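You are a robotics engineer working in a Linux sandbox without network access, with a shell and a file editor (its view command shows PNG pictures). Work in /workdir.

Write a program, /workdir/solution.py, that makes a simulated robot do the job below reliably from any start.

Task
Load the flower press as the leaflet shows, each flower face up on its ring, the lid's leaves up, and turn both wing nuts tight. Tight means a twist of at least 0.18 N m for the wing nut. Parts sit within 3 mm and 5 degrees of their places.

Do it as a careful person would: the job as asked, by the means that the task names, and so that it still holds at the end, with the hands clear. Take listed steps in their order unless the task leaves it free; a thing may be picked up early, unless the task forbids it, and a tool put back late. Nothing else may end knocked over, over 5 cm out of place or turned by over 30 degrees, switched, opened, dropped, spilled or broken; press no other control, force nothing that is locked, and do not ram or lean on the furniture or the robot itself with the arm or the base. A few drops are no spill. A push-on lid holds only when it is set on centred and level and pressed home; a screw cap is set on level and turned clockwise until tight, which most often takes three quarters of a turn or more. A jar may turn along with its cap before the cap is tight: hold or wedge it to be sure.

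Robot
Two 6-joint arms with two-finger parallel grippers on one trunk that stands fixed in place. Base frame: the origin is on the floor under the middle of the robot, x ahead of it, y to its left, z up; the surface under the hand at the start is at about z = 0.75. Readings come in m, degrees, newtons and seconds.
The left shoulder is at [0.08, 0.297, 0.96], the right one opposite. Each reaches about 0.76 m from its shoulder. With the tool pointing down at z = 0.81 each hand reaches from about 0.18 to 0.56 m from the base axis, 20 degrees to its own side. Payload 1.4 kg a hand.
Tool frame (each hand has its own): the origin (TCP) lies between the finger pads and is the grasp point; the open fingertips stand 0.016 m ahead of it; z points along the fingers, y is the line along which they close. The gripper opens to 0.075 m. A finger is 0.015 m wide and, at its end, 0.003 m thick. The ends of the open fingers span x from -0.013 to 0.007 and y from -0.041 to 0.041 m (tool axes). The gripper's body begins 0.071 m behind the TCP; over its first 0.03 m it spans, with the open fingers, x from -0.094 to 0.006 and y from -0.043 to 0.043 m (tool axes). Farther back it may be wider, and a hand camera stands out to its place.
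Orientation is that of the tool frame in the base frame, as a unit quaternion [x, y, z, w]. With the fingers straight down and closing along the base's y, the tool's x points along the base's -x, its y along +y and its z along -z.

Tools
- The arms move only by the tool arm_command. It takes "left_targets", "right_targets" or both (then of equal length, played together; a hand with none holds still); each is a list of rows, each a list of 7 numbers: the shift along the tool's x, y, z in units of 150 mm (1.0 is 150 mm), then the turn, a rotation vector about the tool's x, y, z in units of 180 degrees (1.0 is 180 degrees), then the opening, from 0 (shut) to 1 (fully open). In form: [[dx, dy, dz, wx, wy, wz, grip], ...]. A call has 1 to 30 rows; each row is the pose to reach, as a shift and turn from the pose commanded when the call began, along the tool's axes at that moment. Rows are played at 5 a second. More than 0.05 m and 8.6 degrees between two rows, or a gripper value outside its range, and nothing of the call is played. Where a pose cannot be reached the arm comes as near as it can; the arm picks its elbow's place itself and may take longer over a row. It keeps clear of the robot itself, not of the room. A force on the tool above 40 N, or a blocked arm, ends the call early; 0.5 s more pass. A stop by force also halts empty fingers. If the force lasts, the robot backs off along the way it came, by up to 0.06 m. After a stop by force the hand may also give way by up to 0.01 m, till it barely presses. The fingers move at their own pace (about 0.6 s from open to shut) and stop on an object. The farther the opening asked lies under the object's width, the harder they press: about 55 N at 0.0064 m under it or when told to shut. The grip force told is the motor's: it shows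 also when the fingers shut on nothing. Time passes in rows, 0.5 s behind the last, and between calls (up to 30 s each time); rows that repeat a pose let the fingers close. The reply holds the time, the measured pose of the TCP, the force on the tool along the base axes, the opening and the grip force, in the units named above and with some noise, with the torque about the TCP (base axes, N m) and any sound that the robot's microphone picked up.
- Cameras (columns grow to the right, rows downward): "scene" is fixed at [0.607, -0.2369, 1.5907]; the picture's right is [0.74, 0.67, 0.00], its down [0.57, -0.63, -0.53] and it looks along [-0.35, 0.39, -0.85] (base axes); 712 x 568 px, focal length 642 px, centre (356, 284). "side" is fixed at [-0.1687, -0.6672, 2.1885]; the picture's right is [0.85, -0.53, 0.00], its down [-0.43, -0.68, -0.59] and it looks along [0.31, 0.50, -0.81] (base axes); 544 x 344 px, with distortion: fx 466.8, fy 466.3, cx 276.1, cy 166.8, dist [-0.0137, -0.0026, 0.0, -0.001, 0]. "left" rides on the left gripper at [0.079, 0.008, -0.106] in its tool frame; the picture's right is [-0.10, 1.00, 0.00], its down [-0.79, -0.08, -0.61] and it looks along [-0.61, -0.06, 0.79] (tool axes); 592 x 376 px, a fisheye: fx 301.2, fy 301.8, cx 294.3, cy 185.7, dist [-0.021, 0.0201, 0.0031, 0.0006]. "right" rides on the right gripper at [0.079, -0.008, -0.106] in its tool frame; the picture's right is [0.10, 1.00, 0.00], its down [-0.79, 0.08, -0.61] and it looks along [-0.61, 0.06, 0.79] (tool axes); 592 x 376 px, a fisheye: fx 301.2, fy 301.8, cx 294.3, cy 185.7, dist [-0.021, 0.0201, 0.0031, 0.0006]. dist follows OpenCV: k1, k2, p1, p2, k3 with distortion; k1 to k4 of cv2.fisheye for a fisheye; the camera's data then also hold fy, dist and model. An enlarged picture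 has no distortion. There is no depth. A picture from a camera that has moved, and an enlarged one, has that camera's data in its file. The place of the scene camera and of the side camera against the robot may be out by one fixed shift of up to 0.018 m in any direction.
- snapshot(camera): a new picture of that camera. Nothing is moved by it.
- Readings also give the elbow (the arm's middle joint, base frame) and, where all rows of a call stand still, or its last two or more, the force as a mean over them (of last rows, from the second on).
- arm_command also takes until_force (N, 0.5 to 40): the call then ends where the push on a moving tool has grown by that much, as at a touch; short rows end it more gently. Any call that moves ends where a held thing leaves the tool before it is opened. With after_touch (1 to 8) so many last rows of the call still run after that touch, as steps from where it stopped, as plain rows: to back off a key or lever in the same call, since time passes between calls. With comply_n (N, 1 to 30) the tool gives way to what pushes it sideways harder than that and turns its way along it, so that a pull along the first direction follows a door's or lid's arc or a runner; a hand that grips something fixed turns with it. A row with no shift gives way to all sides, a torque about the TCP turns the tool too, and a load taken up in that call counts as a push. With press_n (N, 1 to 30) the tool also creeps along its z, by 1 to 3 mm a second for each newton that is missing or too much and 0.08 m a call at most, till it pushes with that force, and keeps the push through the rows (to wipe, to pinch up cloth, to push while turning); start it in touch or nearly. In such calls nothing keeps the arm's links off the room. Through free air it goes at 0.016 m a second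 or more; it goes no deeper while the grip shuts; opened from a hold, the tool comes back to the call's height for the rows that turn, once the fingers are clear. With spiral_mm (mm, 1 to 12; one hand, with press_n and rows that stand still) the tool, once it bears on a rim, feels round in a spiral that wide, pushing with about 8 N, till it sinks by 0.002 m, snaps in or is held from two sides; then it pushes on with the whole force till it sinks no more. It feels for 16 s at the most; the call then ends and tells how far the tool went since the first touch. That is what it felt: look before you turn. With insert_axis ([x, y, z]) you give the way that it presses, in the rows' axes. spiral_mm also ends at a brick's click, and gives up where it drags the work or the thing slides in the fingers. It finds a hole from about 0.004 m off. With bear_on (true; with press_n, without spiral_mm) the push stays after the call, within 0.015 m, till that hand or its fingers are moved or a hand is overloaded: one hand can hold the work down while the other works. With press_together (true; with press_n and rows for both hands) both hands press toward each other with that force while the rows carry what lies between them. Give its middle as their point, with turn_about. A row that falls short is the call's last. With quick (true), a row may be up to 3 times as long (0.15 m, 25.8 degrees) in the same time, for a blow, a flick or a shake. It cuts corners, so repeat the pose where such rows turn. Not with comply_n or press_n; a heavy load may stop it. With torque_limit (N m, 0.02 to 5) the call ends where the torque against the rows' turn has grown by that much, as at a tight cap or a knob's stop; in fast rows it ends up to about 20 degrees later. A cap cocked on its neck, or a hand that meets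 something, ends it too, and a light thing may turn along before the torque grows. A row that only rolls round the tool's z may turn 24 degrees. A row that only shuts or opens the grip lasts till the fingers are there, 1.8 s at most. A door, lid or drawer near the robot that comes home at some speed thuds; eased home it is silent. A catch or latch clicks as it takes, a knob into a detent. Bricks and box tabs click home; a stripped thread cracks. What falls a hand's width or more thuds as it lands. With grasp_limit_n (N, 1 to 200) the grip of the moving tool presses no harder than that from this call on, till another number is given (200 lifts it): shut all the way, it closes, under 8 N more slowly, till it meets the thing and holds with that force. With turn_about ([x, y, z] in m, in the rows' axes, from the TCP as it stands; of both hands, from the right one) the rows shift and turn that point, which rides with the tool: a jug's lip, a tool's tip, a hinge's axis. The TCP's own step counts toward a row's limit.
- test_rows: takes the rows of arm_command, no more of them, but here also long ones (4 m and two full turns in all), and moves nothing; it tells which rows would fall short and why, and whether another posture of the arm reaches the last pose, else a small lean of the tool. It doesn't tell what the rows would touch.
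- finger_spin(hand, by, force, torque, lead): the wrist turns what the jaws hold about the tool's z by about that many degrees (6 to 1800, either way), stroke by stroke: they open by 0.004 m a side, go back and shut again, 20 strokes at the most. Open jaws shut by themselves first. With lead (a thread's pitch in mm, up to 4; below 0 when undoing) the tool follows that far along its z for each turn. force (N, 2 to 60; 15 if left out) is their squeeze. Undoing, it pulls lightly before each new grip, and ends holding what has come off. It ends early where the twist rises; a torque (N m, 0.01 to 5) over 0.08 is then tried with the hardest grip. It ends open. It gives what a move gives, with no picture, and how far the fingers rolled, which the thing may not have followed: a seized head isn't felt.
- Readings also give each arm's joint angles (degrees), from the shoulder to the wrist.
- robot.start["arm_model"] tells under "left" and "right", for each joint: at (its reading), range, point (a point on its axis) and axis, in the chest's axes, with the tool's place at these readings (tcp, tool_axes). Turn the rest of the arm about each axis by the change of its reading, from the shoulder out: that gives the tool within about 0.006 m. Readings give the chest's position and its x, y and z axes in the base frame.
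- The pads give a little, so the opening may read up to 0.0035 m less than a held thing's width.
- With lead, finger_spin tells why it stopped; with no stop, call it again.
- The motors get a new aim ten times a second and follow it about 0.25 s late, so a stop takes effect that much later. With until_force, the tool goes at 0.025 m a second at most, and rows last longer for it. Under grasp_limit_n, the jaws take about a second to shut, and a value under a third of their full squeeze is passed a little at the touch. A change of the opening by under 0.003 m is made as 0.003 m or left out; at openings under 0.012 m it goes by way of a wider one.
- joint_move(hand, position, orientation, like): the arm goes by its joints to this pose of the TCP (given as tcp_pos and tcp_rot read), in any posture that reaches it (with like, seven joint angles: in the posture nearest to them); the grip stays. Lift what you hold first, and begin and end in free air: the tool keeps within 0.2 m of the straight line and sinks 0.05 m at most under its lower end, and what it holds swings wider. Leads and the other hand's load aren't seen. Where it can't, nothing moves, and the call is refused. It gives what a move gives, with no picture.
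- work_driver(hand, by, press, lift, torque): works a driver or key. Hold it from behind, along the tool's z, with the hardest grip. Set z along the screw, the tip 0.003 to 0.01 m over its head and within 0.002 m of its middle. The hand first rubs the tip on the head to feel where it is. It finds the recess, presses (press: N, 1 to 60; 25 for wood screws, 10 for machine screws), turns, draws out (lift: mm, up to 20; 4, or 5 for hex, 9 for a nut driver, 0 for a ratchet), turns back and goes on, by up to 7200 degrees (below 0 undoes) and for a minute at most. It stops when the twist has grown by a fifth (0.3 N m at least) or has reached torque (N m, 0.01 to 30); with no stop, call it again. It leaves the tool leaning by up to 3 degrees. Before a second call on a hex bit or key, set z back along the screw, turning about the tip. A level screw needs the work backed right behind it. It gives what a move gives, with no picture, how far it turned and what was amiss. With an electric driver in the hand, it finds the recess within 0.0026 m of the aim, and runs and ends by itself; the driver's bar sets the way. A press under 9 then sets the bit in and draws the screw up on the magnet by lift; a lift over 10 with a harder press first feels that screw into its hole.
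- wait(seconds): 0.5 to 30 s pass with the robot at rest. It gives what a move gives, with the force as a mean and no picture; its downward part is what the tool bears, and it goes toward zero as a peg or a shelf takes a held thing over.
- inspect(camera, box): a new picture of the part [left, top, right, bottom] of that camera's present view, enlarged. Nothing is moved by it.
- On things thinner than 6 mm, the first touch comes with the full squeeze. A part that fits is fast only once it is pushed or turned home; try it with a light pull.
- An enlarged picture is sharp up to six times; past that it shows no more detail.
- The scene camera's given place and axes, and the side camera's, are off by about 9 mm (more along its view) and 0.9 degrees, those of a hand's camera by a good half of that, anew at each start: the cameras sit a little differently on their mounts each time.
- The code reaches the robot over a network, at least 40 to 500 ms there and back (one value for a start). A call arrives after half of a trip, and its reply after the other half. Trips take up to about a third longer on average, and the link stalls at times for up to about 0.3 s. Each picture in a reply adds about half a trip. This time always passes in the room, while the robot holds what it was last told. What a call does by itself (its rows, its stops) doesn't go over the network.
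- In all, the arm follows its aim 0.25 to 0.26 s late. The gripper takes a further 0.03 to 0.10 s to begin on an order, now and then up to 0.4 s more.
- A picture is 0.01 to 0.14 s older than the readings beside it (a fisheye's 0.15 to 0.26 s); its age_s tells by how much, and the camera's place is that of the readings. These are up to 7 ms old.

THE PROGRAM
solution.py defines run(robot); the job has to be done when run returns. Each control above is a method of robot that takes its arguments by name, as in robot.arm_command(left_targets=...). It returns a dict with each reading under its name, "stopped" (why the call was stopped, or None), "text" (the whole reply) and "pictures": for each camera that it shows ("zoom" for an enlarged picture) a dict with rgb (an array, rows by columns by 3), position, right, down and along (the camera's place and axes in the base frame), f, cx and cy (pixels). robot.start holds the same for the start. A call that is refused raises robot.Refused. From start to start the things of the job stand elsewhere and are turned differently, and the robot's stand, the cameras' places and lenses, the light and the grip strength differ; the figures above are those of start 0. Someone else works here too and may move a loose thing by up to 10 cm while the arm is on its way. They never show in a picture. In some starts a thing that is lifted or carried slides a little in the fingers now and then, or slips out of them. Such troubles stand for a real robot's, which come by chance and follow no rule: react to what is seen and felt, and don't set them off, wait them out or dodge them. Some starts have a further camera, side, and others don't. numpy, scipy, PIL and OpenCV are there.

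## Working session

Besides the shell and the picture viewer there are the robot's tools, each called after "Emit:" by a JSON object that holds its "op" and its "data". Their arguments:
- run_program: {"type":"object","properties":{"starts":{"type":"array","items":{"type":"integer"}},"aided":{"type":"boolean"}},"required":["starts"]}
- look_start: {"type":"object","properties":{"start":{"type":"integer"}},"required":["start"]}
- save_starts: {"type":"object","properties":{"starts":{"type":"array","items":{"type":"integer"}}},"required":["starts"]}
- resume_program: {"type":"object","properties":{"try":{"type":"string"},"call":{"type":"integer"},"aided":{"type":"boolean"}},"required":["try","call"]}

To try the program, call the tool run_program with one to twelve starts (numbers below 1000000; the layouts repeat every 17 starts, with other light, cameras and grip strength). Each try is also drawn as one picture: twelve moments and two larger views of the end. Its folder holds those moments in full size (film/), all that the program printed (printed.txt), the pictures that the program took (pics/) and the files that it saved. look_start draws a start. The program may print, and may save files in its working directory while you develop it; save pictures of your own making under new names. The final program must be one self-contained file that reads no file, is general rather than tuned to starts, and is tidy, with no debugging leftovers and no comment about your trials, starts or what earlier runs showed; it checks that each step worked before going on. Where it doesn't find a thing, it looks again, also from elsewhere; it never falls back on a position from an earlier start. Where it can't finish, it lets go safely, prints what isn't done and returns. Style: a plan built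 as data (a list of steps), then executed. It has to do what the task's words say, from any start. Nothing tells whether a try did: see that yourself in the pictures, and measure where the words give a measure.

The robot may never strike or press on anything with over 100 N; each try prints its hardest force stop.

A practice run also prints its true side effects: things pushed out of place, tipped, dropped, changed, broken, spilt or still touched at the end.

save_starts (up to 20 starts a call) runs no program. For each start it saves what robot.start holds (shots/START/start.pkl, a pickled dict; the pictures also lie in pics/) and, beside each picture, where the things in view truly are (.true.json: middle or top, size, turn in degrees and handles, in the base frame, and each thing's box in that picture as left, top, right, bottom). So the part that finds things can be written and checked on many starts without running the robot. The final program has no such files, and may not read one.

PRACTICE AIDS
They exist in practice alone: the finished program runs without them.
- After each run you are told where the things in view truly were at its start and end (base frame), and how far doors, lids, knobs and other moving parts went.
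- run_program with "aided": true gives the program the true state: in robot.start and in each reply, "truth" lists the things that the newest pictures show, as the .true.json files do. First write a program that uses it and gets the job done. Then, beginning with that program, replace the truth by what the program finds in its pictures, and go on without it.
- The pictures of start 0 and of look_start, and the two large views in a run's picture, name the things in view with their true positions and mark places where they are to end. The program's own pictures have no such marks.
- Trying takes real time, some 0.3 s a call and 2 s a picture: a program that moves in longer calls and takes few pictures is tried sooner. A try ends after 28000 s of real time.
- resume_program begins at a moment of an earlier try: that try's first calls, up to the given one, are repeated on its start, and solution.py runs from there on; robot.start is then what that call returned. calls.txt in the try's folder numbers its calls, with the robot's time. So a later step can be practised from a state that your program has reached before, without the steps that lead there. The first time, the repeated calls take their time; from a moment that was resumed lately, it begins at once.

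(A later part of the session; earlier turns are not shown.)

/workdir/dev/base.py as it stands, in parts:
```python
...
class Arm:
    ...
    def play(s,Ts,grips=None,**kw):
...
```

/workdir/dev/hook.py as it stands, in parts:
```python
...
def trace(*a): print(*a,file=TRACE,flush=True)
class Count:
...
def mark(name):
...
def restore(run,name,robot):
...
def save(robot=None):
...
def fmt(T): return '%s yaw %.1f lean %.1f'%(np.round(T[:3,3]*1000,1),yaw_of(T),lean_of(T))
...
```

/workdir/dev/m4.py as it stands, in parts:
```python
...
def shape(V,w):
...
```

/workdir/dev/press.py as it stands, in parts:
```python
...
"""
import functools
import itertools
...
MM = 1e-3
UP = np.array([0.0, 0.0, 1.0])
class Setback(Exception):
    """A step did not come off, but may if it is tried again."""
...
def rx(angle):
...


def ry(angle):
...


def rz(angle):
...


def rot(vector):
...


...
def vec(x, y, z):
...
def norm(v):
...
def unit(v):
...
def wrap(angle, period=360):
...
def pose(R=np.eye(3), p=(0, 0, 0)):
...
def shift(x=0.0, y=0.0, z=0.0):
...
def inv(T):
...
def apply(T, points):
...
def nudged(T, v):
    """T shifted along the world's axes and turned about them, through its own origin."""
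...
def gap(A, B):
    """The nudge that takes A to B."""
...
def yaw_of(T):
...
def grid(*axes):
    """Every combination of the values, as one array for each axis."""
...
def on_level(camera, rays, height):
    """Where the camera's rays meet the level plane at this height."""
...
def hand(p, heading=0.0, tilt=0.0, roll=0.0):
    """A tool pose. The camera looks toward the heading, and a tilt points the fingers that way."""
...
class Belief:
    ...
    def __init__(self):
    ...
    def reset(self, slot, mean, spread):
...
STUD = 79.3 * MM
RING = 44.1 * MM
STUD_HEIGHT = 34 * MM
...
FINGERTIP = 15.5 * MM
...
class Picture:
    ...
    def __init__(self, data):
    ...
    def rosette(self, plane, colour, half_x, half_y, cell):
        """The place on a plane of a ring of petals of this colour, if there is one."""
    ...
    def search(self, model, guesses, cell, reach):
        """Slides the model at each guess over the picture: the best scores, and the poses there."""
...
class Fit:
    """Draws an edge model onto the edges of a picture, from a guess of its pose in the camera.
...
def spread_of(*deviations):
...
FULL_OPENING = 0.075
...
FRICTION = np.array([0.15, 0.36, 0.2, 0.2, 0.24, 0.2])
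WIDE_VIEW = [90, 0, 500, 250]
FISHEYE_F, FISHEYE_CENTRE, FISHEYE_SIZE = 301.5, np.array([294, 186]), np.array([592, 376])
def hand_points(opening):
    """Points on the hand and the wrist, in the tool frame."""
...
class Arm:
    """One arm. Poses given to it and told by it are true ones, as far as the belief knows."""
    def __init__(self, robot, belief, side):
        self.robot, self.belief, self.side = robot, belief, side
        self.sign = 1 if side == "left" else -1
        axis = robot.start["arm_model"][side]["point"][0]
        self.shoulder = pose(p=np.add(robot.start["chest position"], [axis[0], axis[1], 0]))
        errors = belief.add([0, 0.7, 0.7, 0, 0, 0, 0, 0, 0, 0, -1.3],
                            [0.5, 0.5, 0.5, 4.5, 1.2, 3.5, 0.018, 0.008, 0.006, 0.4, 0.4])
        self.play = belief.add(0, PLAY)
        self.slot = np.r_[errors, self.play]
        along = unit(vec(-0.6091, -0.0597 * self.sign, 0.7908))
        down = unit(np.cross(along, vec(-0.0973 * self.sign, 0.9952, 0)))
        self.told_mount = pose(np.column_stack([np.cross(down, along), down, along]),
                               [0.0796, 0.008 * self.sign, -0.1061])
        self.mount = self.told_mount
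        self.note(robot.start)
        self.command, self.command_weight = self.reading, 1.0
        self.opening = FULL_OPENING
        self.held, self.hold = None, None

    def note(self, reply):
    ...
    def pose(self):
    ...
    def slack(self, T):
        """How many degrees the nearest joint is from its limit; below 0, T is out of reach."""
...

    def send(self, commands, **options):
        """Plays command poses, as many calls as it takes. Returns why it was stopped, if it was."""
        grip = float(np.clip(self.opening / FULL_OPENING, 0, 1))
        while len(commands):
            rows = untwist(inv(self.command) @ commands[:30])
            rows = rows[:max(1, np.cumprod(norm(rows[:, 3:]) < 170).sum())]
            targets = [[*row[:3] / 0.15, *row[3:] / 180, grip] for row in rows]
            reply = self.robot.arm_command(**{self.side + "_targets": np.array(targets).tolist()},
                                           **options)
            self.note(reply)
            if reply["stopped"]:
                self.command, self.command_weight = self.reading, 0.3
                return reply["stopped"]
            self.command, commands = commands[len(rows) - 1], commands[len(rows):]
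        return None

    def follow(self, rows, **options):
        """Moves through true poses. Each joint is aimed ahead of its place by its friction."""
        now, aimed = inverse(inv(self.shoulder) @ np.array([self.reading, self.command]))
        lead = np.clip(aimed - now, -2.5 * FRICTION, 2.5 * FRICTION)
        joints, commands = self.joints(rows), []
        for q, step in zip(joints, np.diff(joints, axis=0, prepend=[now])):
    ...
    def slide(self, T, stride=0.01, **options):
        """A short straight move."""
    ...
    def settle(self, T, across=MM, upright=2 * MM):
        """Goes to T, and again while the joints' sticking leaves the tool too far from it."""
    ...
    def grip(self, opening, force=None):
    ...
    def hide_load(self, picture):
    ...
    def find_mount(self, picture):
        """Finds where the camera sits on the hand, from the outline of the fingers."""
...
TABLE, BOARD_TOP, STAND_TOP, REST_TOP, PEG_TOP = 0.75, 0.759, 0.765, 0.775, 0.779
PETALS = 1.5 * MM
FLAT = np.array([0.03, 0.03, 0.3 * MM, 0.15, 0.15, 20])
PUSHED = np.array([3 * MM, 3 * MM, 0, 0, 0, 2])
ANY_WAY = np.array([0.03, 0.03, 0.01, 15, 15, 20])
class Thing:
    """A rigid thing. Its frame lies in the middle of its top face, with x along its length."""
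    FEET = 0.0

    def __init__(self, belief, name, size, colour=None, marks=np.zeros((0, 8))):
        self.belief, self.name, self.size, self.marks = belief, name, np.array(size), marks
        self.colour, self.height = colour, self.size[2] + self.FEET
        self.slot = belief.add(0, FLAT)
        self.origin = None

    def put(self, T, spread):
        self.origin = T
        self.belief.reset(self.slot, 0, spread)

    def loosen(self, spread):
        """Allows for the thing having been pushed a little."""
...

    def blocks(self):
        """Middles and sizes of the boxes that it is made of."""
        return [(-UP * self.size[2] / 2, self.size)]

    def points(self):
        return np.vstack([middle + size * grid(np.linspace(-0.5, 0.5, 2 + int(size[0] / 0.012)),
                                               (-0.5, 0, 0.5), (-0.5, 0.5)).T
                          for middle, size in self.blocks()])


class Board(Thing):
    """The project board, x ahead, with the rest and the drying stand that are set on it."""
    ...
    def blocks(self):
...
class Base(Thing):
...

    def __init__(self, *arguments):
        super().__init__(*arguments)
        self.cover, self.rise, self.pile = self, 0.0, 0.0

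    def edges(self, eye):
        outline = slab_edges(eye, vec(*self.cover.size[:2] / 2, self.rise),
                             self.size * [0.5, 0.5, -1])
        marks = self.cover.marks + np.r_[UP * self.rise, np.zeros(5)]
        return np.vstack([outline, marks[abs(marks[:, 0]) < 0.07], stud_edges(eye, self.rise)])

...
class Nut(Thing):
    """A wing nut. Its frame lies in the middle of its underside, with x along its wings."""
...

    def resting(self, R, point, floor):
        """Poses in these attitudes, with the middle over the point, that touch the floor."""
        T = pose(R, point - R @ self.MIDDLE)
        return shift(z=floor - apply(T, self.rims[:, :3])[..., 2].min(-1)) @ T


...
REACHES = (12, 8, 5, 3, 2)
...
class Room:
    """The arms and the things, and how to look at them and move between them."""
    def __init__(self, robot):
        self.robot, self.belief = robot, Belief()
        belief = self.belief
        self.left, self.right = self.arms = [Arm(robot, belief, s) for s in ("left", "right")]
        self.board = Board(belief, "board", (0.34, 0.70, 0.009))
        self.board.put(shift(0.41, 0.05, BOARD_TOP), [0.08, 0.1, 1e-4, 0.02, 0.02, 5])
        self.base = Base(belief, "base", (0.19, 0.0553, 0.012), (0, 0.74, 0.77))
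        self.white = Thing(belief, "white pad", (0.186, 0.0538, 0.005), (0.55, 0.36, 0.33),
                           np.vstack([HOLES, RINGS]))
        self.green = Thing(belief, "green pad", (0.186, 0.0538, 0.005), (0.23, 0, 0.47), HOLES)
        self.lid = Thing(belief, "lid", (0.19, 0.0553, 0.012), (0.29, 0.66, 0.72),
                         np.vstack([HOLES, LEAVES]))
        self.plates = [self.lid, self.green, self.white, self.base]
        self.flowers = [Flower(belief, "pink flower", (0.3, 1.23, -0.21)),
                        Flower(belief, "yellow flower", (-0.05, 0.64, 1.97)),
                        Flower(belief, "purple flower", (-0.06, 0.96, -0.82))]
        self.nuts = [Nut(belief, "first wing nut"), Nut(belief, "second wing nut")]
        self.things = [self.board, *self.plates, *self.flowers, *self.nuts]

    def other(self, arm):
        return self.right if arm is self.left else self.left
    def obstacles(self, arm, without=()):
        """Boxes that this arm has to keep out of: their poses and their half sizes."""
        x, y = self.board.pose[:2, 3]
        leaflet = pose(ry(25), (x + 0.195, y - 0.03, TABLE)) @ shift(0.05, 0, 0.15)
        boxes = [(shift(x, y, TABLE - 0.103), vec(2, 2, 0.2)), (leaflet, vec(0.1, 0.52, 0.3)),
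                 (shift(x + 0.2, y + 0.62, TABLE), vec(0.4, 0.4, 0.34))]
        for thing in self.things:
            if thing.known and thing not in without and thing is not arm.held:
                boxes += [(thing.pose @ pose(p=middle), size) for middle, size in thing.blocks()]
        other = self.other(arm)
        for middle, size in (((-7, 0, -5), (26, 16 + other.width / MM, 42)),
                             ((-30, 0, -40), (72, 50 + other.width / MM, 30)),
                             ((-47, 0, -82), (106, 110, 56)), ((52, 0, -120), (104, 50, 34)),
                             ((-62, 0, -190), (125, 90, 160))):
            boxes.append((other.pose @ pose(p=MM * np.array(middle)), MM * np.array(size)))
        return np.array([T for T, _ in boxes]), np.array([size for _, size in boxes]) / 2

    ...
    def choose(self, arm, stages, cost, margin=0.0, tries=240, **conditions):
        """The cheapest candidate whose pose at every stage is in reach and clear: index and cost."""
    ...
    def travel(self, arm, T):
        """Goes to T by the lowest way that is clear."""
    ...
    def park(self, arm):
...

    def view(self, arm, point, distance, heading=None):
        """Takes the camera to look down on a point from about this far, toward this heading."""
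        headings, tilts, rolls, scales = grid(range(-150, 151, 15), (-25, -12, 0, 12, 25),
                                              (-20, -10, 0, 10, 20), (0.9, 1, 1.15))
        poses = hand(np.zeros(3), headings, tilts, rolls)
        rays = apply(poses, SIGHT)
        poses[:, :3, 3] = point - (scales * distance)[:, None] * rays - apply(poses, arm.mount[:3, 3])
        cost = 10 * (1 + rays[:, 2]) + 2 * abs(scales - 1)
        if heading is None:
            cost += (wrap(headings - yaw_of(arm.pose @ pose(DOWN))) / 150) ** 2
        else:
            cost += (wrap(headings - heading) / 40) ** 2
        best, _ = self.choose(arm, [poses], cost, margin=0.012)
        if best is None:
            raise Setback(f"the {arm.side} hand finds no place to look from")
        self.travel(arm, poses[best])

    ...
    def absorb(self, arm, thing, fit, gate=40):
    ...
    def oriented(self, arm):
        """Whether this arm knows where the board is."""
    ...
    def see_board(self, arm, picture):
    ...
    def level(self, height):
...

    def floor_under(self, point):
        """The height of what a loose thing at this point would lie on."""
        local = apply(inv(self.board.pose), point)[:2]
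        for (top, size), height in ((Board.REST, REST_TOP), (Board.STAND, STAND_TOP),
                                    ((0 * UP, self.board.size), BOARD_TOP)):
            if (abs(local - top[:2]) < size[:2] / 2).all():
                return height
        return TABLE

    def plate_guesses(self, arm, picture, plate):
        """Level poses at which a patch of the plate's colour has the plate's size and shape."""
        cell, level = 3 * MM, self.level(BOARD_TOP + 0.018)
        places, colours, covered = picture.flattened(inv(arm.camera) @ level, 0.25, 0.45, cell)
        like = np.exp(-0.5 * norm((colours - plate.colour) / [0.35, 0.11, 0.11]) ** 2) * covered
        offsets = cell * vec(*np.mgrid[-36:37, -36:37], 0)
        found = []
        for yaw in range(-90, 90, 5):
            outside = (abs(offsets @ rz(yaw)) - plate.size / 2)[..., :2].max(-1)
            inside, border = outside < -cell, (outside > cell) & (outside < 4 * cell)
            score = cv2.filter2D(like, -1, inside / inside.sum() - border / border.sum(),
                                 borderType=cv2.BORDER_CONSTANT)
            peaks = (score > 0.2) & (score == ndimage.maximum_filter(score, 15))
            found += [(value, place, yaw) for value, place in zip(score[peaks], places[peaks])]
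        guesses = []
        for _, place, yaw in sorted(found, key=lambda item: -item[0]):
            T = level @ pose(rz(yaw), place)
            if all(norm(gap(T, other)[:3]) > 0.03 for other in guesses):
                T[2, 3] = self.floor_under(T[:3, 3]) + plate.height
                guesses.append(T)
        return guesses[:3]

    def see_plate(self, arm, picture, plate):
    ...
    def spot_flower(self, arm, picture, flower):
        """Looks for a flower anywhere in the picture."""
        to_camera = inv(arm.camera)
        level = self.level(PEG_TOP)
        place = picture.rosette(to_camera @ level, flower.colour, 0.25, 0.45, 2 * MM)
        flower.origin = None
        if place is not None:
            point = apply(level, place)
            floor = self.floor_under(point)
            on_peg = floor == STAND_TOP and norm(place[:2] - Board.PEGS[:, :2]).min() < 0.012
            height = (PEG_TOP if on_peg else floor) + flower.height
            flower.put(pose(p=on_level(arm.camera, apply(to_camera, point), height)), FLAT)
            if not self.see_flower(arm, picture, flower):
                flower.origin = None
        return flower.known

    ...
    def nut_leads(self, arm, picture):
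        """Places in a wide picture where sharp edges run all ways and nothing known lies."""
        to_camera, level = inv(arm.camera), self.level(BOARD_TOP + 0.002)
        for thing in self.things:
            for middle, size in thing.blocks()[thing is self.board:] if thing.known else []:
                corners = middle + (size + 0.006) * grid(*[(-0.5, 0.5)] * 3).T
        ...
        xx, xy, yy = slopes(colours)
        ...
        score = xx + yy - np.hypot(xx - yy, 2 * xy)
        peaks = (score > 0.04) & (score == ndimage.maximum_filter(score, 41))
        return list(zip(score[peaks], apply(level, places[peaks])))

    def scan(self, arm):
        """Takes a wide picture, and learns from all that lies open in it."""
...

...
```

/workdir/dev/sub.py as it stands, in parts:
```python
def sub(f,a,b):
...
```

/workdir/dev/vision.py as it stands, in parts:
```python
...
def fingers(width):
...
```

```bash
cd /workdir/dev
cat > ed.py <<'E'
from sub import sub
sub('d_things.py','''        self.origin = None

    def put(self, T, spread):
        self.origin = T
        self.belief.reset(self.slot, 0, spread)
''','''        self.origin, self.last_seen, self.loaded = None, None, False

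    def put(self, T, spread):
        self.origin = T
        self.belief.reset(self.slot, 0, spread)

    def lose(self, T=None):
        self.last_seen = self.pose if T is None else T
        self.origin = None
''')
sub('d_things.py','''PUSHED =''','''SEATED = np.array([0.01, 0.01, 0.3 * MM, 0.7, 0.7, 10])
PUSHED =''')
sub('d_things.py','''    def __init__(self, *arguments):
        super().__init__(*arguments)
        self.cover, self.rise, self.pile = self, 0.0, 0.0
''','''    def __init__(self, *arguments):
        super().__init__(*arguments)
        self.cover, self.rise, self.pile = self, 0.0, 0.0

    def add_plate(self, plate):
        plate.origin, plate.loaded = None, True
        self.pile = self.rise = self.pile + plate.size[2]
        self.cover, self.colour = plate, plate.colour
''')
sub('d_things.py','''    FEET = 0.0

''','''    FEET = rise = 0.0

''')
sub('f_room.py','''        self.things = [self.board, *self.plates, *self.flowers, *self.nuts]
''','''        self.things = [self.board, *self.plates, *self.flowers, *self.nuts]
        self.leads, self.blanks = [], []
''')
sub('f_room.py','''        other = self.other(arm)
        for middle, size in (((-7, 0, -5), (26, 16 + other.width / MM, 42)),
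                             ((-30, 0, -40), (72, 50 + other.width / MM, 30)),
                             ((-47, 0, -82), (106, 110, 56)), ((52, 0, -120), (104, 50, 34)),
                             ((-62, 0, -190), (125, 90, 160))):
            boxes.append((other.pose @ pose(p=MM * np.array(middle)), MM * np.array(size)))
''','''        other = self.other(arm)
        if other not in without:
            boxes += [(other.pose @ pose(p=middle), size) for middle, size in other.blocks()]
''')
sub('c_arm.py','''    def send(self''','''    def blocks(self):
        """Middles and sizes of boxes that hold the hand, in the tool frame."""
        width = self.width / MM
        return MM * np.array([[[-7, 0, -5], [26, 16 + width, 42]],
                              [[-30, 0, -40], [72, 50 + width, 30]],
                              [[-47, 0, -82], [106, 110, 56]], [[52, 0, -120], [104, 50, 34]],
                              [[-62, 0, -190], [125, 90, 160]]])

    def send(self''')
sub('f_room.py','''    def view(self, arm, point, distance, heading=None):
        """Takes the camera to look down on a point from about this far, toward this heading."""
''','''    def nearer(self, point):
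        return self.left if point[1] > 0 else self.right

    def view(self, arm, point, distance, heading=None, along=-UP):
        """Takes the camera to look at a point from about this far, the hand toward this heading."""
        self.park(self.other(arm))
''')
sub('f_room.py','cost = 10 * (1 + rays[:, 2])','cost = 10 * (1 - rays @ along)')
s=open('../src/g_sight.py').read()
a=s.index('    def floor_under('); b=s.index('    def plate_guesses(')
s=s[:a]+'''    def floor_under(self, points, without=None):
        """The height of what a loose thing at each point would lie on."""
        local = apply(inv(self.board.pose), points)[..., :2]
        floor = np.full(local.shape[:-1], TABLE)
        for top, size in ((0 * UP, self.board.size), Board.STAND, Board.REST):
            floor[(abs(local - top[:2]) < size[:2] / 2).all(-1)] = BOARD_TOP + top[2]
        for plate in self.plates:
            if plate.known and plate is not without:
                over = (abs(apply(inv(plate.pose), points)) < plate.size / 2)[..., :2].all(-1)
                floor = np.where(over, np.maximum(floor, plate.pose[2, 3] + plate.rise), floor)
        return floor

'''+s[b:]
a=s.index('    def scan(self')
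s=s[:a]+'''    def match_nut(self, picture, nut, groups, reach):
        """The best fit from groups of guesses in the camera, and its score."""
        fits = []
        for guesses, count in groups:
            scores, poses = picture.search(nut.edges, guesses, 0.6 * MM, reach)
            fits += [Fit(picture, nut.edges, guess, spread_of(*[0.003] * 3, *[8] * 3), NUT_REACHES, 0)
                     for guess in poses[np.argsort(-scores)[:count]]]
        scores = [picture.search(nut.edges, fit.pose[None], 0.3 * MM, 0.4 * MM)[0][0]
                  if fit.seen > 0.4 else 0 for fit in fits]
        return fits[np.argmax(scores)], max(scores)

    def spot_nut(self, arm, nut, point):
        """Takes a close picture, and looks for a nut in any attitude near the point."""
        picture, floor = arm.picture(point, 0.04), self.floor_under(point)
        yaws, tilts, rolls = grid(range(0, 360, 10), (90, 120, 140, 160), range(-30, 31, 15))
        attitudes = ((rz(np.arange(0, 360, 6)) @ rx(Nut.LYING), 2), (rz(np.arange(0, 180, 8)), 1),
                     (rz(yaws) @ ry(rolls) @ rx(tilts), 6))
        fit, score = self.match_nut(picture, nut, [(inv(arm.camera) @ nut.resting(R, point, floor), n)
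                                                   for R, n in attitudes], 0.018)
        T = arm.camera @ fit.pose
        middle = apply(T, Nut.MIDDLE)
        if score < NUT_SCORE or any(norm(middle - other.middle) < 0.012
                                    for other in self.nuts if other.known):
            return False
        nut.put(T, ANY_WAY)
        for tilt in (0, Nut.LYING, -Nut.LYING):
            flat = nut.resting(rz(yaw_of(T)) @ rx(tilt), middle, self.floor_under(middle))
            if norm(gap(T, flat)[3:]) < 5 and abs(gap(T, flat)[2]) < 0.004:
                nut.put(flat, SEATED)
        self.absorb(arm, nut, fit, np.inf)
        return True

    def see_nut(self, arm, picture, nut):
        """Confirms a nut where it is believed to be, and learns from it."""
        guesses = inv(arm.camera) @ pose(rz(np.array([-6, 0, 6])) @ nut.pose[:3, :3], nut.pose[:3, 3])
        fit, score = self.match_nut(picture, nut, [(guesses, 2)], 0.005)
        return score > NUT_SCORE - 0.08 and self.absorb(arm, nut, fit, 80)

    def follow_leads(self, nut, count):
        """Looks closely at the likeliest leads until the nut is found."""
        for _ in range(count):
            settled = self.blanks + [other.middle for other in self.nuts if other.known]
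            self.leads = [(score, point) for score, point in self.leads
                          if all(norm((point - place)[:2]) > 0.02 for place in settled)]
            if nut.known or not self.leads:
                return
            point = max(self.leads, key=lambda lead: lead[0])[1]
            arm = self.nearer(point)
            self.blanks.append(point)
            with contextlib.suppress(Setback):
                self.view(arm, point, 0.19)
                self.spot_nut(arm, nut, point)

    def scan(self, arm):
        """Takes a wide picture, and learns from all that lies open in it."""
        picture = arm.picture()
        if arm.mount is arm.told_mount:
            arm.find_mount(picture)
        self.see_board(arm, picture)
        if self.oriented(arm):
            for plate in self.plates:
                if not plate.loaded:
                    (self.see_plate if plate.known else self.spot_plate)(arm, picture, plate)
            for flower in self.flowers:
                if not flower.known and not flower.loaded:
                    self.spot_flower(arm, picture, flower)
            self.leads += self.nut_leads(arm, picture)

    def survey(self, arm):
        """Finds the board from its end on this arm's side, then looks along it."""
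        for across, along, heading in ((0, 0.28, -75), (0, 0.36, -75), (0, 0.22, -40),
                                       (-0.05, 0.3, 0), (0, 0.42, -90)):
            self.view(arm, apply(self.board.pose, (across, along * arm.sign, 0)), 0.34,
                      heading * arm.sign)
            self.scan(arm)
            if self.oriented(arm):
                break
        else:
            raise Setback(f"the {arm.side} hand does not find the board")
        for along, heading in ((0.22, 15), (0.03, -70)):
            self.view(arm, apply(self.board.pose, (0, along * arm.sign, 0)), 0.3, heading * arm.sign)
            self.scan(arm)

    def locate(self, thing):
        """Searches for a thing whose place is not known, beginning where it was last seen."""
        if thing.known:
            return
        places = apply(self.board.pose, grid((-0.11, 0.11), (-0.26, -0.09, 0.09, 0.26), [0]).T)
        if thing.last_seen is not None:
            last = vec(*thing.last_seen[:2, 3], BOARD_TOP)
            places = np.vstack([last, places[np.argsort(norm(places - last))]])
            self.leads, self.blanks = [], []
        for heading in (-50, 30):
            for place in places:
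                if isinstance(thing, Nut):
                    self.follow_leads(thing, 3)
                if thing.known:
                    return
                arm = self.nearer(place)
                with contextlib.suppress(Setback):
                    self.view(arm, place, 0.25, heading * arm.sign)
                    self.scan(arm)
        if not thing.known:
            raise Setback(f"the {thing.name} is nowhere to be seen")
'''
open('../src/g_sight.py','w').write(s)
sub('a_geometry.py','import functools','import contextlib\nimport functools')
sub('f_room.py','EASE =','NUT_REACHES, NUT_SCORE = (16, 12, 8, 6, 4, 3), 0.45\nEASE =')
sub('g_sight.py','self.level(BOARD_TOP + 0.018)','self.level(BOARD_TOP + 0.018 + plate.rise)')
sub('g_sight.py','''                T[2, 3] = self.floor_under(T[:3, 3]) + plate.height
''','''                T[2, 3] = self.floor_under(T[:3, 3]) + plate.height
                if plate.last_seen is not None and T[:3, 0] @ plate.last_seen[:3, 0] < 0:
                    T = T @ pose(rz(180))
''')
sub('g_sight.py','(score > 0.04) &','(score > 0.3) &')
sub('g_sight.py','''            flower.put(pose(p=on_level(arm.camera, apply(to_camera, point), height)), FLAT)''','''            flower.put(pose(level[:3, :3] @ rz(90),
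                            on_level(arm.camera, apply(to_camera, point), height)), FLAT)''')
E
python ed.py
cat > ../src/h_hands.py <<'E'

    def confirm(self, arm, *things):
        """Checks the things, and the hand's load, in one picture taken from where the hand is."""
        picture = arm.picture(things[0].middle, things[0].size[0] * 0.6 + 0.02)
        if arm.held and not isinstance(arm.held, Nut):
            self.see_load(arm, picture)
        arm.hide_load(picture)
        for thing in things:
            see = {Flower: self.see_flower, Nut: self.see_nut}.get(type(thing), self.see_plate)
            if not see(arm, picture, thing):
                thing.lose()
                raise Setback(f"the {thing.name} is not where it was")

    def see_load(self, arm, picture=None, turned=12):
        """Finds how the load sits in the fingers."""
        thing, guess = arm.held, inv(arm.mount) @ arm.hold
        if picture is None:
            picture = arm.picture(apply(arm.pose, arm.hold[:3, 3]), thing.size[0] * 0.6 + 0.012)
        if isinstance(thing, Flower):
            place = picture.rosette(guess @ shift(z=-PETALS), thing.colour, 0.034, 0.034, 0.4 * MM)
            found = None if place is None else guess @ pose(p=place)
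        elif isinstance(thing, Nut):
            turns = pose(rot(grid(*[np.arange(-turned, turned + 1, 12)] * 3).T), Nut.MIDDLE)
            fit, score = self.match_nut(picture, thing, [(guess @ turns @ pose(p=-Nut.MIDDLE), 4)],
                                        0.008)
            found = fit.pose if score > NUT_SCORE - 0.1 else None
        else:
            fit = Fit(picture, thing.edges, guess, spread_of(0.004, 0.002, 0.003, 3, 4, 1),
                      (24, 18, *REACHES))
            found = fit.pose if fit.good else None
        if found is None:
            raise Setback(f"the {thing.name} does not sit well in the fingers")
        arm.hold = arm.mount @ found

    def take(self, arm, thing, target, force, width, touch=False):
        """Picks a thing up with the tool at the target, which follows where the thing is seen."""
        self.park(self.other(arm))
        arm.opening, before = min(FULL_OPENING, width + 0.014), thing.pose
        self.travel(arm, shift(z=HOVER) @ target)
        self.confirm(arm, thing)
        moved = gap(before, thing.pose) * [1, 1, 0, 0, 0, 1]
        target = nudged(pose(p=before[:3, 3]), moved) @ pose(p=-before[:3, 3]) @ target
        arm.settle(shift(z=0.008) @ target, 1.5 * MM, 3 * MM)
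        if touch:
            arm.slide(shift(z=-0.003) @ target, 0.003)
        else:
            arm.settle(target, 2 * MM, MM)
        opening = arm.opening
        if gap(target, arm.pose)[2] < 0.004:
            arm.grip(0, force)
        if not thing.fits(arm.width):
            arm.grip(opening)
            arm.slide(shift(z=HOVER) @ arm.pose)
            thing.lose()
            raise Setback(f"the fingers have missed the {thing.name}")
        arm.held, arm.hold, arm.held_width = thing, inv(arm.pose) @ thing.pose, arm.width
        arm.hold[1, 3] -= apply(arm.hold, thing.blocks()[0][0])[1]
        thing.lose()
        arm.slide(shift(z=0.015) @ arm.pose)

    def release(self, arm, spread=FLAT, gap_a_side=0.006):
        """Opens the fingers round the load, and lifts them clear of it."""
        thing, arm.held = arm.held, None
        thing.put(arm.pose @ arm.hold, spread)
        arm.grip(min(FULL_OPENING, arm.width + 2 * gap_a_side))
        arm.slide(shift(z=HOVER + 0.01) @ arm.pose)

    def space(self, thing, poses):
        """How far the thing at each pose would be from the other things and the board's edge."""
        points = apply(poses, thing.points())
        room = (self.board.size / 2 - abs(apply(inv(self.board.pose), points)))[..., :2].min(-1) + 0.02
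        for other in self.things:
            for middle, size in other.blocks()[other is self.board:] if other.known else []:
                if other is not thing:
                    outside = abs(apply(inv(other.pose), points) - middle) - size / 2
                    room = np.minimum(room, outside[..., :2].max(-1))
        return room.min(-1)

    def places(self, spacing):
        return apply(self.board.pose, grid(np.arange(-0.15, 0.151, spacing),
                                           np.arange(-0.22, 0.151, spacing), [0]).T)

    def set_down(self, arm):
        """Lays the load on a free part of the board, as near as may be."""
        thing, now = arm.held, arm.pose @ arm.hold
        places = self.places(0.015)
        lying = not isinstance(thing, Nut)
        poses = np.concatenate([
            pose(rz(yaw + yaw_of(now)) if lying else rz(yaw) @ now[:3, :3], places)
            for yaw in (0, -45, 45, 90, -90)])
        tools = poses @ inv(arm.hold)
        lowest = np.minimum(apply(poses[0], thing.points())[:, 2].min() - thing.FEET,
                            apply(tools[0], hand_points(arm.width))[:, 2].min())
        poses = shift(z=BOARD_TOP - lowest) @ poses
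        tools, room = poses @ inv(arm.hold), self.space(thing, poses)
        cost = norm(gap(now, poses) * [5, 5, 0, 0, 0, 0.005]) + 100 * np.maximum(0, 0.035 - room)
        best, _ = self.choose(arm, [tools, shift(z=HOVER) @ tools], cost, opening=arm.width + 0.012)
        if best is not None:
            self.travel(arm, shift(z=0.012) @ tools[best])
            arm.slide(tools[best], 0.004)
        self.release(arm)
        thing.lose()


def fingertips(width):
    return grid((-0.006, 0.006), (-width / 2, width / 2), [FINGERTIP]).T


def sunk(tools, width, height, touch):
    """The tool poses moved until both fingertips reach this height, or one if they touch there."""
    tips = apply(tools, fingertips(width))[..., 2]
    tips = np.minimum(tips[:, :2], tips[:, 2:])
    return shift(z=height - (tips.min(1) if touch else tips.max(1))) @ tools
E
cat > ed.py <<'E'
from sub import sub
sub('f_room.py','EASE =','HOVER = 0.028\nEASE =')
sub('d_things.py','''    def points(self):''','''    def fits(self, width):
        """Whether fingers that stand this far apart can be holding it."""
        return -0.005 < width - self.size[1] < 0.003

    def points(self):''')
sub('d_things.py','''    def resting(self''','''    def fits(self, width):
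        return 0.005 < width < 0.037

    def resting(self''')
sub('c_arm.py','self.held, self.hold = None, None','self.held, self.hold, self.held_width = None, None, 0.0')
sub('c_arm.py','''            self.note(reply)
            if reply["stopped"]:
                self.command, self.command_weight = self.reading, 0.3
                return reply["stopped"]
            self.command, commands = commands[len(rows) - 1], commands[len(rows):]
        return None
''','''            self.note(reply)
            self.command, commands = commands[len(rows) - 1], commands[len(rows):]
            if reply["stopped"]:
                self.command, self.command_weight = self.reading, 0.3
            if self.held and self.width < 0.4 * self.held_width:
                thing, self.held = self.held, None
                thing.lose(self.pose @ self.hold)
                raise Setback(f"the {thing.name} has slipped out of the fingers")
            if reply["stopped"]:
                return reply["stopped"]
        return None
''')
E
python ed.py
cat > ../src/i_steps.py <<'E'


# ------------------------------------------------------------------------------ loading the press

def plate_grips(room, plate):
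    """Tool poses that take a plate across its width, their costs, and whether they touch down."""
    headings, tilts, rolls, offsets = grid((0, 180), range(-20, 41, 10), (-8, -4, 0, 4, 8),
                                           (-0.03, -0.015, 0, 0.015))
    tools = plate.pose @ hand(vec(offsets * np.cos(np.radians(headings)), 0, 0), headings, tilts, rolls)
    cost = (tilts / 30) ** 2 + abs(rolls) / 4 + ((offsets + 0.008) / 0.025) ** 2
    height = plate.pose[2, 3] - min(plate.size[2] + 0.5 * MM, 0.01)
    floor = room.floor_under(plate.middle, plate)
    if floor < REST_TOP - MM and height < floor + MM:
        return sunk(tools, plate.size[1], floor, True), cost + abs(rolls), True
    return sunk(tools, plate.size[1], height, False), cost, False


def look_round(room):
    for arm in room.arms:
        room.survey(arm)
    for thing in room.things:
        room.locate(thing)


def site_cost(poses):
    return (((poses[..., 0, 3] - 0.34) / 0.05) ** 2 + (poses[..., 1, 3] / 0.04) ** 2
            + (wrap(yaw_of(poses) - 90, 180) / 15) ** 2)


def site_press(room):
    """Sets the press crosswise before the robot, where each hand reaches over one stud."""
    base = room.base
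    room.locate(base)
    places = room.places(0.01) + UP * base.height
    sites = np.concatenate([pose(rz(yaw), places) for yaw in (-100, -90, -80)])
    sites = np.concatenate([[base.pose], sites[site_cost(sites) < 8]])
    cost = site_cost(sites) + (np.maximum(0, 0.04 - room.space(base, sites)) / 0.012) ** 2
    if cost[0] < cost.min() + 1.5:
        return
    tools, cost, site = *plate_grips(room, base)[:2], sites[cost.argmin()]
    options = []
    for arm, there in itertools.product(room.arms, (site, site @ pose(rz(180)))):
        placed = there @ inv(base.pose) @ tools
        best, total = room.choose(arm, [tools, shift(z=HOVER) @ tools, placed, shift(z=HOVER) @ placed],
                                  cost, without=[base, *room.arms], opening=0.07)
        options.append((total, arm, best, there))
    _, arm, best, site = min(options, key=lambda option: option[0])
    if best is None:
        raise Setback("neither hand can take the base")
    room.take(arm, base, tools[best], FIRM, base.size[1])
    room.travel(arm, shift(z=0.015) @ site @ inv(arm.hold))
    room.see_load(arm)
    arm.settle(shift(z=0.003) @ site @ inv(arm.hold), 2 * MM)
    arm.slide(shift(z=-0.001) @ site @ inv(arm.hold), 0.003)
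    room.release(arm)
    base.put(pose(rz(yaw_of(base.pose)), vec(*base.pose[:2, 3], site[2, 3])), FLAT)
    room.confirm(arm, base)


def find_front(room):
    """Turns the base's frame so that its lettered side, the leaflet's front, lies toward -y."""
    base, arm = room.base, room.right
    room.locate(base)
    room.view(arm, base.middle, 0.19, yaw_of(base.pose) % 180 - 90, unit(vec(0.7, 0, -0.7)))
    room.confirm(arm, base)
    arm.picture(base.middle, 0.08)


def thread_plate(room, plate):
    """Lowers a plate over both studs."""
    base = room.base
    if not plate.loaded:
        room.locate(plate)
        room.locate(base)
        tools, cost, touch = plate_grips(room, plate)
        options = []
        for arm, flip in itertools.product(room.arms, (0, 180)):
            placed = base.pose @ pose(rz(flip), UP * (base.pile + plate.size[2])) @ inv(plate.pose) @ tools
            best, total = room.choose(
                arm, [tools, shift(z=HOVER) @ tools, placed, shift(z=0.045) @ placed], cost,
                without=[base, plate, room.board, *room.flowers, *room.arms], opening=0.068)
            options.append((total, arm, best, flip))
        _, arm, best, flip = min(options, key=lambda option: option[0])
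        if best is None:
            raise Setback(f"neither hand can take the {plate.name}")
        room.take(arm, plate, tools[best], MODERATE, plate.size[1], touch)
        room.see_load(arm)

        def over(height):
            return base.pose @ pose(rz(flip), UP * (height + plate.size[2])) @ inv(arm.hold)

        for attempt in range(4):
            beside = shift(x=np.array([-0.07, 0.07])) @ over(STUD_HEIGHT + 0.012)
            room.travel(arm, beside[np.argmax(np.minimum(arm.slack(beside), 10))])
            room.confirm(arm, base)
            arm.settle(over(STUD_HEIGHT + 0.01), 3 * MM, 4 * MM)
            arm.settle(over(STUD_HEIGHT + 0.003), 0.7 * MM)
            arm.slide(over(STUD_HEIGHT - 0.009), 0.003)
            base.loosen(PUSHED)
            room.see_load(arm)
            holes = apply(inv(base.pose) @ arm.pose @ arm.hold, vec([-STUD, STUD], 0, -plate.size[2]))
            if holes[:, 2].max() < STUD_HEIGHT - 0.004:
                break
            arm.slide(shift(z=0.022) @ arm.pose)
        else:
            raise Setback(f"the {plate.name} does not go over the studs")
        arm.slide(shift(z=-holes[:, 2].mean() + base.pile + 0.001) @ arm.pose, 0.006)
        room.release(arm)
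        base.add_plate(plate)
        for flower in room.flowers:
            if flower.loaded:
                flower.origin = None
        room.confirm(arm, base)
    room.locate(base)


def lay_flower(room, flower, ring):
    """Lays a flower in the middle of its ring on the white pad."""
    base = room.base
    room.locate(base)
    room.locate(flower)

    def seat(height=0.0):
        square = pose(rz(yaw_of(flower_at) - yaw_of(base.pose) - wrap(yaw_of(flower_at) - yaw_of(base.pose), 180)))
        return base.pose @ shift(ring, 0, base.rise + flower.height + height) @ square

    for _ in range(4):
        flower_at = flower.pose
        if norm(gap(flower_at, seat())[:3]) < 1.5 * MM:
            flower.loaded, base.pile = True, base.rise + flower.height
            return
        floor = room.floor_under(flower.middle)
        touch = flower_at[2, 3] - floor < 0.008
        headings, tilts = grid(range(-180, 180, 15), range(-20, 41, 10))
        tools = sunk(hand(flower.middle, headings, tilts), flower.size[1],
                     flower_at[2, 3] - flower.height - 0.5 * MM * (not touch), touch)
        placed = seat(0.002) @ inv(flower_at) @ tools
        options = [(*room.choose(arm, [tools, shift(z=HOVER) @ tools, placed, shift(z=HOVER) @ placed],
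                                 (tilts / 30) ** 2, -0.002, without=[flower, *room.arms], opening=0.044), arm)
                   for arm in room.arms]
        best, _, arm = min(options, key=lambda option: option[1])
        if best is None:
            raise Setback(f"neither hand can take the {flower.name}")
        room.take(arm, flower, tools[best], GENTLE, flower.size[1], touch)
        room.travel(arm, seat(HOVER) @ inv(arm.hold))
        room.confirm(arm, base)
        arm.settle(seat(0.0025) @ inv(arm.hold), 0.7 * MM, 1.3 * MM)
        room.release(arm, gap_a_side=0.004)
        flower.put(seat(), FLAT)
        room.confirm(arm, base, flower)
    raise Setback(f"the {flower.name} does not stay in the middle of its ring")
E
python - <<'E'
from sub import sub
sub('c_arm.py','WIDE_VIEW = ','GENTLE, MODERATE, FIRM = 6, 25, 200\nWIDE_VIEW = ')
E
cat > e9.py <<'E'
from hook import *
def attempt(W,f,*a):
    for i in range(3):
        try: return f(W,*a)
        except Setback as e:
            print('SETBACK',e); trace('SETBACK',e)
            for arm in W.arms:
                if arm.held: W.set_down(arm)
    raise RuntimeError
def run(robot):
    robot=Count(robot); W=Room(robot)
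    try:
        attempt(W,look_round); print([fmt(n.pose) for n in W.nuts]); mark('seen')
        attempt(W,site_press); attempt(W,find_front); mark('sited')
        attempt(W,thread_plate,W.white); mark('white')
        for f,x in zip(W.flowers,(-RING,0,RING)): attempt(W,lay_flower,f,x); print(fmt(inv(W.base.pose)@f.pose))
        mark('flowers')
        attempt(W,thread_plate,W.green); attempt(W,thread_plate,W.lid); mark('lid')
    finally: save()
E
cd .. && ./build.sh && ./mk.sh e9 && cd dev && python -c "import e9" && python -m pyflakes press.py
```

```text
python3.13: No module named pyflakes
```

Emit:
{"op": "run_program", "data": {"starts": [4,7,12,13], "aided": true}}

```text
start 4: the program crashed; ended at 210 s after 101 calls; force stops 0; side effects: none; picture: runs/016_start4/film.png
truly, at the start (base frame, m): press base middle [0.401, -0.023, 0.784], turned 37.0 degrees; white blotting pad middle [0.373, 0.29, 0.777], turned -89.0 degrees; green blotting pad middle [0.468, 0.292, 0.777], turned -89.0 degrees; press lid middle [0.562, 0.293, 0.781], turned -89.0 degrees; pink cosmos middle [0.566, -0.212, 0.781], turned -89.0 degrees; yellow daisy middle [0.416, -0.214, 0.781], turned -89.0 degrees; purple aster middle [0.491, -0.213, 0.781], turned -89.0 degrees; wing nut middle [0.333, -0.172, 0.764], turned -73.0 degrees; wing nut middle [0.542, -0.128, 0.764], turned -152.0 degrees; blue project board middle [0.466, 0.057, 0.754], turned -89.0 degrees; slatted rest middle [0.467, 0.292, 0.767], turned -89.0 degrees; drying stand middle [0.491, -0.213, 0.769], turned -89.0 degrees
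truly, at the end (base frame, m): press base middle [0.349, 0.003, 0.784], turned -90.0 degrees; white blotting pad middle [0.349, 0.003, 0.777], turned -90.0 degrees; green blotting pad middle [0.468, 0.292, 0.777], turned -89.0 degrees; press lid middle [0.562, 0.293, 0.781], turned -89.0 degrees; pink cosmos middle [0.348, 0.046, 0.782], turned -91.0 degrees; yellow daisy middle [0.416, -0.214, 0.781], turned -89.0 degrees; purple aster middle [0.491, -0.213, 0.781], turned -89.0 degrees; wing nut middle [0.333, -0.172, 0.764], turned -73.0 degrees; wing nut middle [0.542, -0.127, 0.764], turned -152.0 degrees; blue project board middle [0.466, 0.057, 0.754], turned -89.0 degrees; slatted rest middle [0.467, 0.292, 0.767], turned -89.0 degrees; drying stand middle [0.491, -0.213, 0.769], turned -89.0 degrees; flower press leaflet middle [0.757, -0.06, 0.883], turned -90.0 degrees
['[ 546.6 -139.3  767.8] yaw -152.8 lean 112.4', '[ 340.8 -170.1  767.7] yaw -73.5 lean 112.3']
MARK seen call 24 t 64.6
MARK sited call 44 t 105.0
MARK white call 66 t 145.5
[-43.6   0.1   9. ] yaw -180.0 lean 0.0
SETBACK neither hand can take the yellow flower
SETBACK neither hand can take the yellow flower
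SETBACK neither hand can take the yellow flower
Traceback (most recent call last):
  File "/workdir/dev/e9.py", line 16, in run
    for f,x in zip(W.flowers,(-RING,0,RING)): attempt(W,lay_flower,f,x); print(fmt(inv(W.base.pose)@f.pose))
                                              ~~~~~~~^^^^^^^^^^^^^^^^^^
  File "/workdir/dev/e9.py", line 9, in attempt
    raise RuntimeError
RuntimeError

start 7: the program crashed; ended at 166 s after 96 calls; force stops 0; side effects: none; picture: runs/016_start7/film.png
truly, at the start (base frame, m): press base middle [0.51, 0.006, 0.784], turned 166.0 degrees; white blotting pad middle [0.375, 0.275, 0.777], turned -90.0 degrees; green blotting pad middle [0.47, 0.275, 0.777], turned -90.0 degrees; press lid middle [0.565, 0.275, 0.781], turned -90.0 degrees; pink cosmos middle [0.56, -0.23, 0.781], turned -90.0 degrees; yellow daisy middle [0.41, -0.23, 0.781], turned -90.0 degrees; purple aster middle [0.485, -0.23, 0.781], turned -90.0 degrees; wing nut middle [0.635, 0.135, 0.762], turned 125.0 degrees; wing nut middle [0.408, 0.149, 0.764], turned -145.0 degrees; blue project board middle [0.465, 0.04, 0.754], turned -90.0 degrees; slatted rest middle [0.47, 0.275, 0.767], turned -90.0 degrees; drying stand middle [0.485, -0.23, 0.769], turned -90.0 degrees
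truly, at the end (base frame, m): press base middle [0.349, 0.004, 0.784], turned 89.0 degrees; white blotting pad middle [0.349, 0.004, 0.777], turned -91.0 degrees; green blotting pad middle [0.47, 0.275, 0.777], turned -90.0 degrees; press lid middle [0.565, 0.275, 0.781], turned -90.0 degrees; pink cosmos middle [0.349, 0.047, 0.782], turned -91.0 degrees; yellow daisy middle [0.41, -0.23, 0.781], turned -90.0 degrees; purple aster middle [0.485, -0.23, 0.781], turned -90.0 degrees; wing nut middle [0.635, 0.135, 0.762], turned 125.0 degrees; wing nut middle [0.408, 0.149, 0.764], turned -145.0 degrees; blue project board middle [0.465, 0.04, 0.754], turned -90.0 degrees; slatted rest middle [0.47, 0.275, 0.767], turned -90.0 degrees; drying stand middle [0.485, -0.23, 0.769], turned -90.0 degrees; flower press leaflet middle [0.765, 0.0, 0.883], turned -90.0 degrees
['[635.5 131.9 770.6] yaw 125.7 lean 136.5', '[415.3 145.9 767.7] yaw -145.0 lean 112.1']
MARK seen call 23 t 53.5
MARK sited call 44 t 86.3
MARK white call 63 t 115.1
[-43.2  -0.    8.9] yaw 180.0 lean 0.0
SETBACK neither hand can take the yellow flower
SETBACK neither hand can take the yellow flower
SETBACK neither hand can take the yellow flower
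Traceback (most recent call last):
  File "/workdir/dev/e9.py", line 16, in run
    for f,x in zip(W.flowers,(-RING,0,RING)): attempt(W,lay_flower,f,x); print(fmt(inv(W.base.pose)@f.pose))
                                              ~~~~~~~^^^^^^^^^^^^^^^^^^
  File "/workdir/dev/e9.py", line 9, in attempt
    raise RuntimeError
RuntimeError

start 12: the program crashed; ended at 161 s after 93 calls; force stops 0; side effects: none; picture: runs/016_start12/film.png
truly, at the start (base frame, m): press base middle [0.393, 0.052, 0.784], turned -2.0 degrees; white blotting pad middle [0.301, 0.309, 0.777], turned -86.0 degrees; green blotting pad middle [0.395, 0.317, 0.777], turned -86.0 degrees; press lid middle [0.49, 0.324, 0.781], turned -86.0 degrees; pink cosmos middle [0.524, -0.18, 0.781], turned -86.0 degrees; yellow daisy middle [0.374, -0.191, 0.781], turned -86.0 degrees; purple aster middle [0.449, -0.186, 0.781], turned -86.0 degrees; wing nut middle [0.234, 0.014, 0.76], turned -41.0 degrees; wing nut middle [0.595, 0.006, 0.757], turned -7.0 degrees; blue project board middle [0.408, 0.082, 0.754], turned -86.0 degrees; slatted rest middle [0.395, 0.317, 0.767], turned -86.0 degrees; drying stand middle [0.449, -0.186, 0.769], turned -86.0 degrees
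truly, at the end (base frame, m): press base middle [0.351, 0.008, 0.784], turned -89.0 degrees; white blotting pad middle [0.35, 0.008, 0.777], turned -89.0 degrees; green blotting pad middle [0.395, 0.317, 0.777], turned -86.0 degrees; press lid middle [0.49, 0.324, 0.781], turned -86.0 degrees; pink cosmos middle [0.35, 0.051, 0.782], turned -89.0 degrees; yellow daisy middle [0.374, -0.191, 0.781], turned -86.0 degrees; purple aster middle [0.449, -0.186, 0.781], turned -86.0 degrees; wing nut middle [0.234, 0.014, 0.76], turned -41.0 degrees; wing nut middle [0.595, 0.006, 0.757], turned -7.0 degrees; blue project board middle [0.408, 0.082, 0.754], turned -86.0 degrees; drying stand middle [0.449, -0.186, 0.769], turned -86.0 degrees; slatted rest middle [0.395, 0.317, 0.767], turned -86.0 degrees; flower press leaflet middle [0.715, 0.0, 0.883], turned -90.0 degrees
['[230.1  20.9 764.7] yaw -42.0 lean 123.6', '[590.4  13.3 756.2] yaw -9.1 lean 89.0']
MARK seen call 20 t 43.7
MARK sited call 38 t 75.2
MARK white call 57 t 105.6
SETBACK the pink flower is not where it was
[-44.1   0.4   9. ] yaw 180.0 lean 0.0
SETBACK neither hand can take the yellow flower
SETBACK neither hand can take the yellow flower
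SETBACK neither hand can take the yellow flower
Traceback (most recent call last):
  File "/workdir/dev/e9.py", line 16, in run
    for f,x in zip(W.flowers,(-RING,0,RING)): attempt(W,lay_flower,f,x); print(fmt(inv(W.base.pose)@f.pose))
                                              ~~~~~~~^^^^^^^^^^^^^^^^^^
  File "/workdir/dev/e9.py", line 9, in attempt
    raise RuntimeError
RuntimeError

start 13: the program crashed; ended at 166 s after 92 calls; force stops 0; side effects: none; picture: runs/016_start13/film.png
truly, at the start (base frame, m): press base middle [0.469, -0.033, 0.784], turned 89.0 degrees; white blotting pad middle [0.324, 0.219, 0.777], turned -90.0 degrees; green blotting pad middle [0.419, 0.219, 0.777], turned -90.0 degrees; press lid middle [0.514, 0.219, 0.781], turned -90.0 degrees; pink cosmos middle [0.509, -0.286, 0.781], turned -90.0 degrees; yellow daisy middle [0.359, -0.286, 0.781], turned -90.0 degrees; purple aster middle [0.434, -0.286, 0.781], turned -90.0 degrees; wing nut middle [0.209, 0.07, 0.754], turned 60.0 degrees; wing nut middle [0.323, -0.033, 0.764], turned 86.0 degrees; drying stand middle [0.434, -0.286, 0.769], turned -90.0 degrees; blue project board middle [0.414, -0.016, 0.754], turned -90.0 degrees; slatted rest middle [0.419, 0.219, 0.767], turned -90.0 degrees
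truly, at the end (base frame, m): press base middle [0.432, -0.004, 0.784], turned 90.0 degrees; white blotting pad middle [0.431, -0.004, 0.777], turned -90.0 degrees; green blotting pad middle [0.419, 0.219, 0.777], turned -90.0 degrees; press lid middle [0.514, 0.219, 0.781], turned -90.0 degrees; pink cosmos middle [0.431, 0.04, 0.782], turned -91.0 degrees; yellow daisy middle [0.359, -0.286, 0.781], turned -90.0 degrees; purple aster middle [0.434, -0.286, 0.781], turned -90.0 degrees; wing nut middle [0.209, 0.07, 0.754], turned 60.0 degrees; wing nut middle [0.323, -0.033, 0.764], turned 86.0 degrees; blue project board middle [0.414, -0.016, 0.754], turned -90.0 degrees; slatted rest middle [0.419, 0.219, 0.767], turned -90.0 degrees; flower press leaflet middle [0.71, -0.06, 0.883], turned -90.0 degrees; drying stand middle [0.434, -0.286, 0.769], turned -90.0 degrees; statice sprig middle [0.541, 0.449, 0.793], turned 180.0 degrees; small cotton boll middle [0.537, 0.459, 0.788], turned 180.0 degrees; seed head middle [0.556, 0.446, 0.794], turned 180.0 degrees
['[318.8 -31.2 767.8] yaw 86.2 lean 111.9', '[216.4  66.2 757. ] yaw -120.2 lean 123.3']
MARK seen call 31 t 71.1
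SETBACK the base is not where it was
MARK sited call 52 t 103.2
MARK white call 72 t 133.9
[-44.6   0.1   8.9] yaw -180.0 lean 0.0
SETBACK neither hand can take the yellow flower
SETBACK neither hand can take the yellow flower
SETBACK neither hand can take the yellow flower
Traceback (most recent call last):
  File "/workdir/dev/e9.py", line 16, in run
    for f,x in zip(W.flowers,(-RING,0,RING)): attempt(W,lay_flower,f,x); print(fmt(inv(W.base.pose)@f.pose))
                                              ~~~~~~~^^^^^^^^^^^^^^^^^^
  File "/workdir/dev/e9.py", line 9, in attempt
    raise RuntimeError
RuntimeError
```

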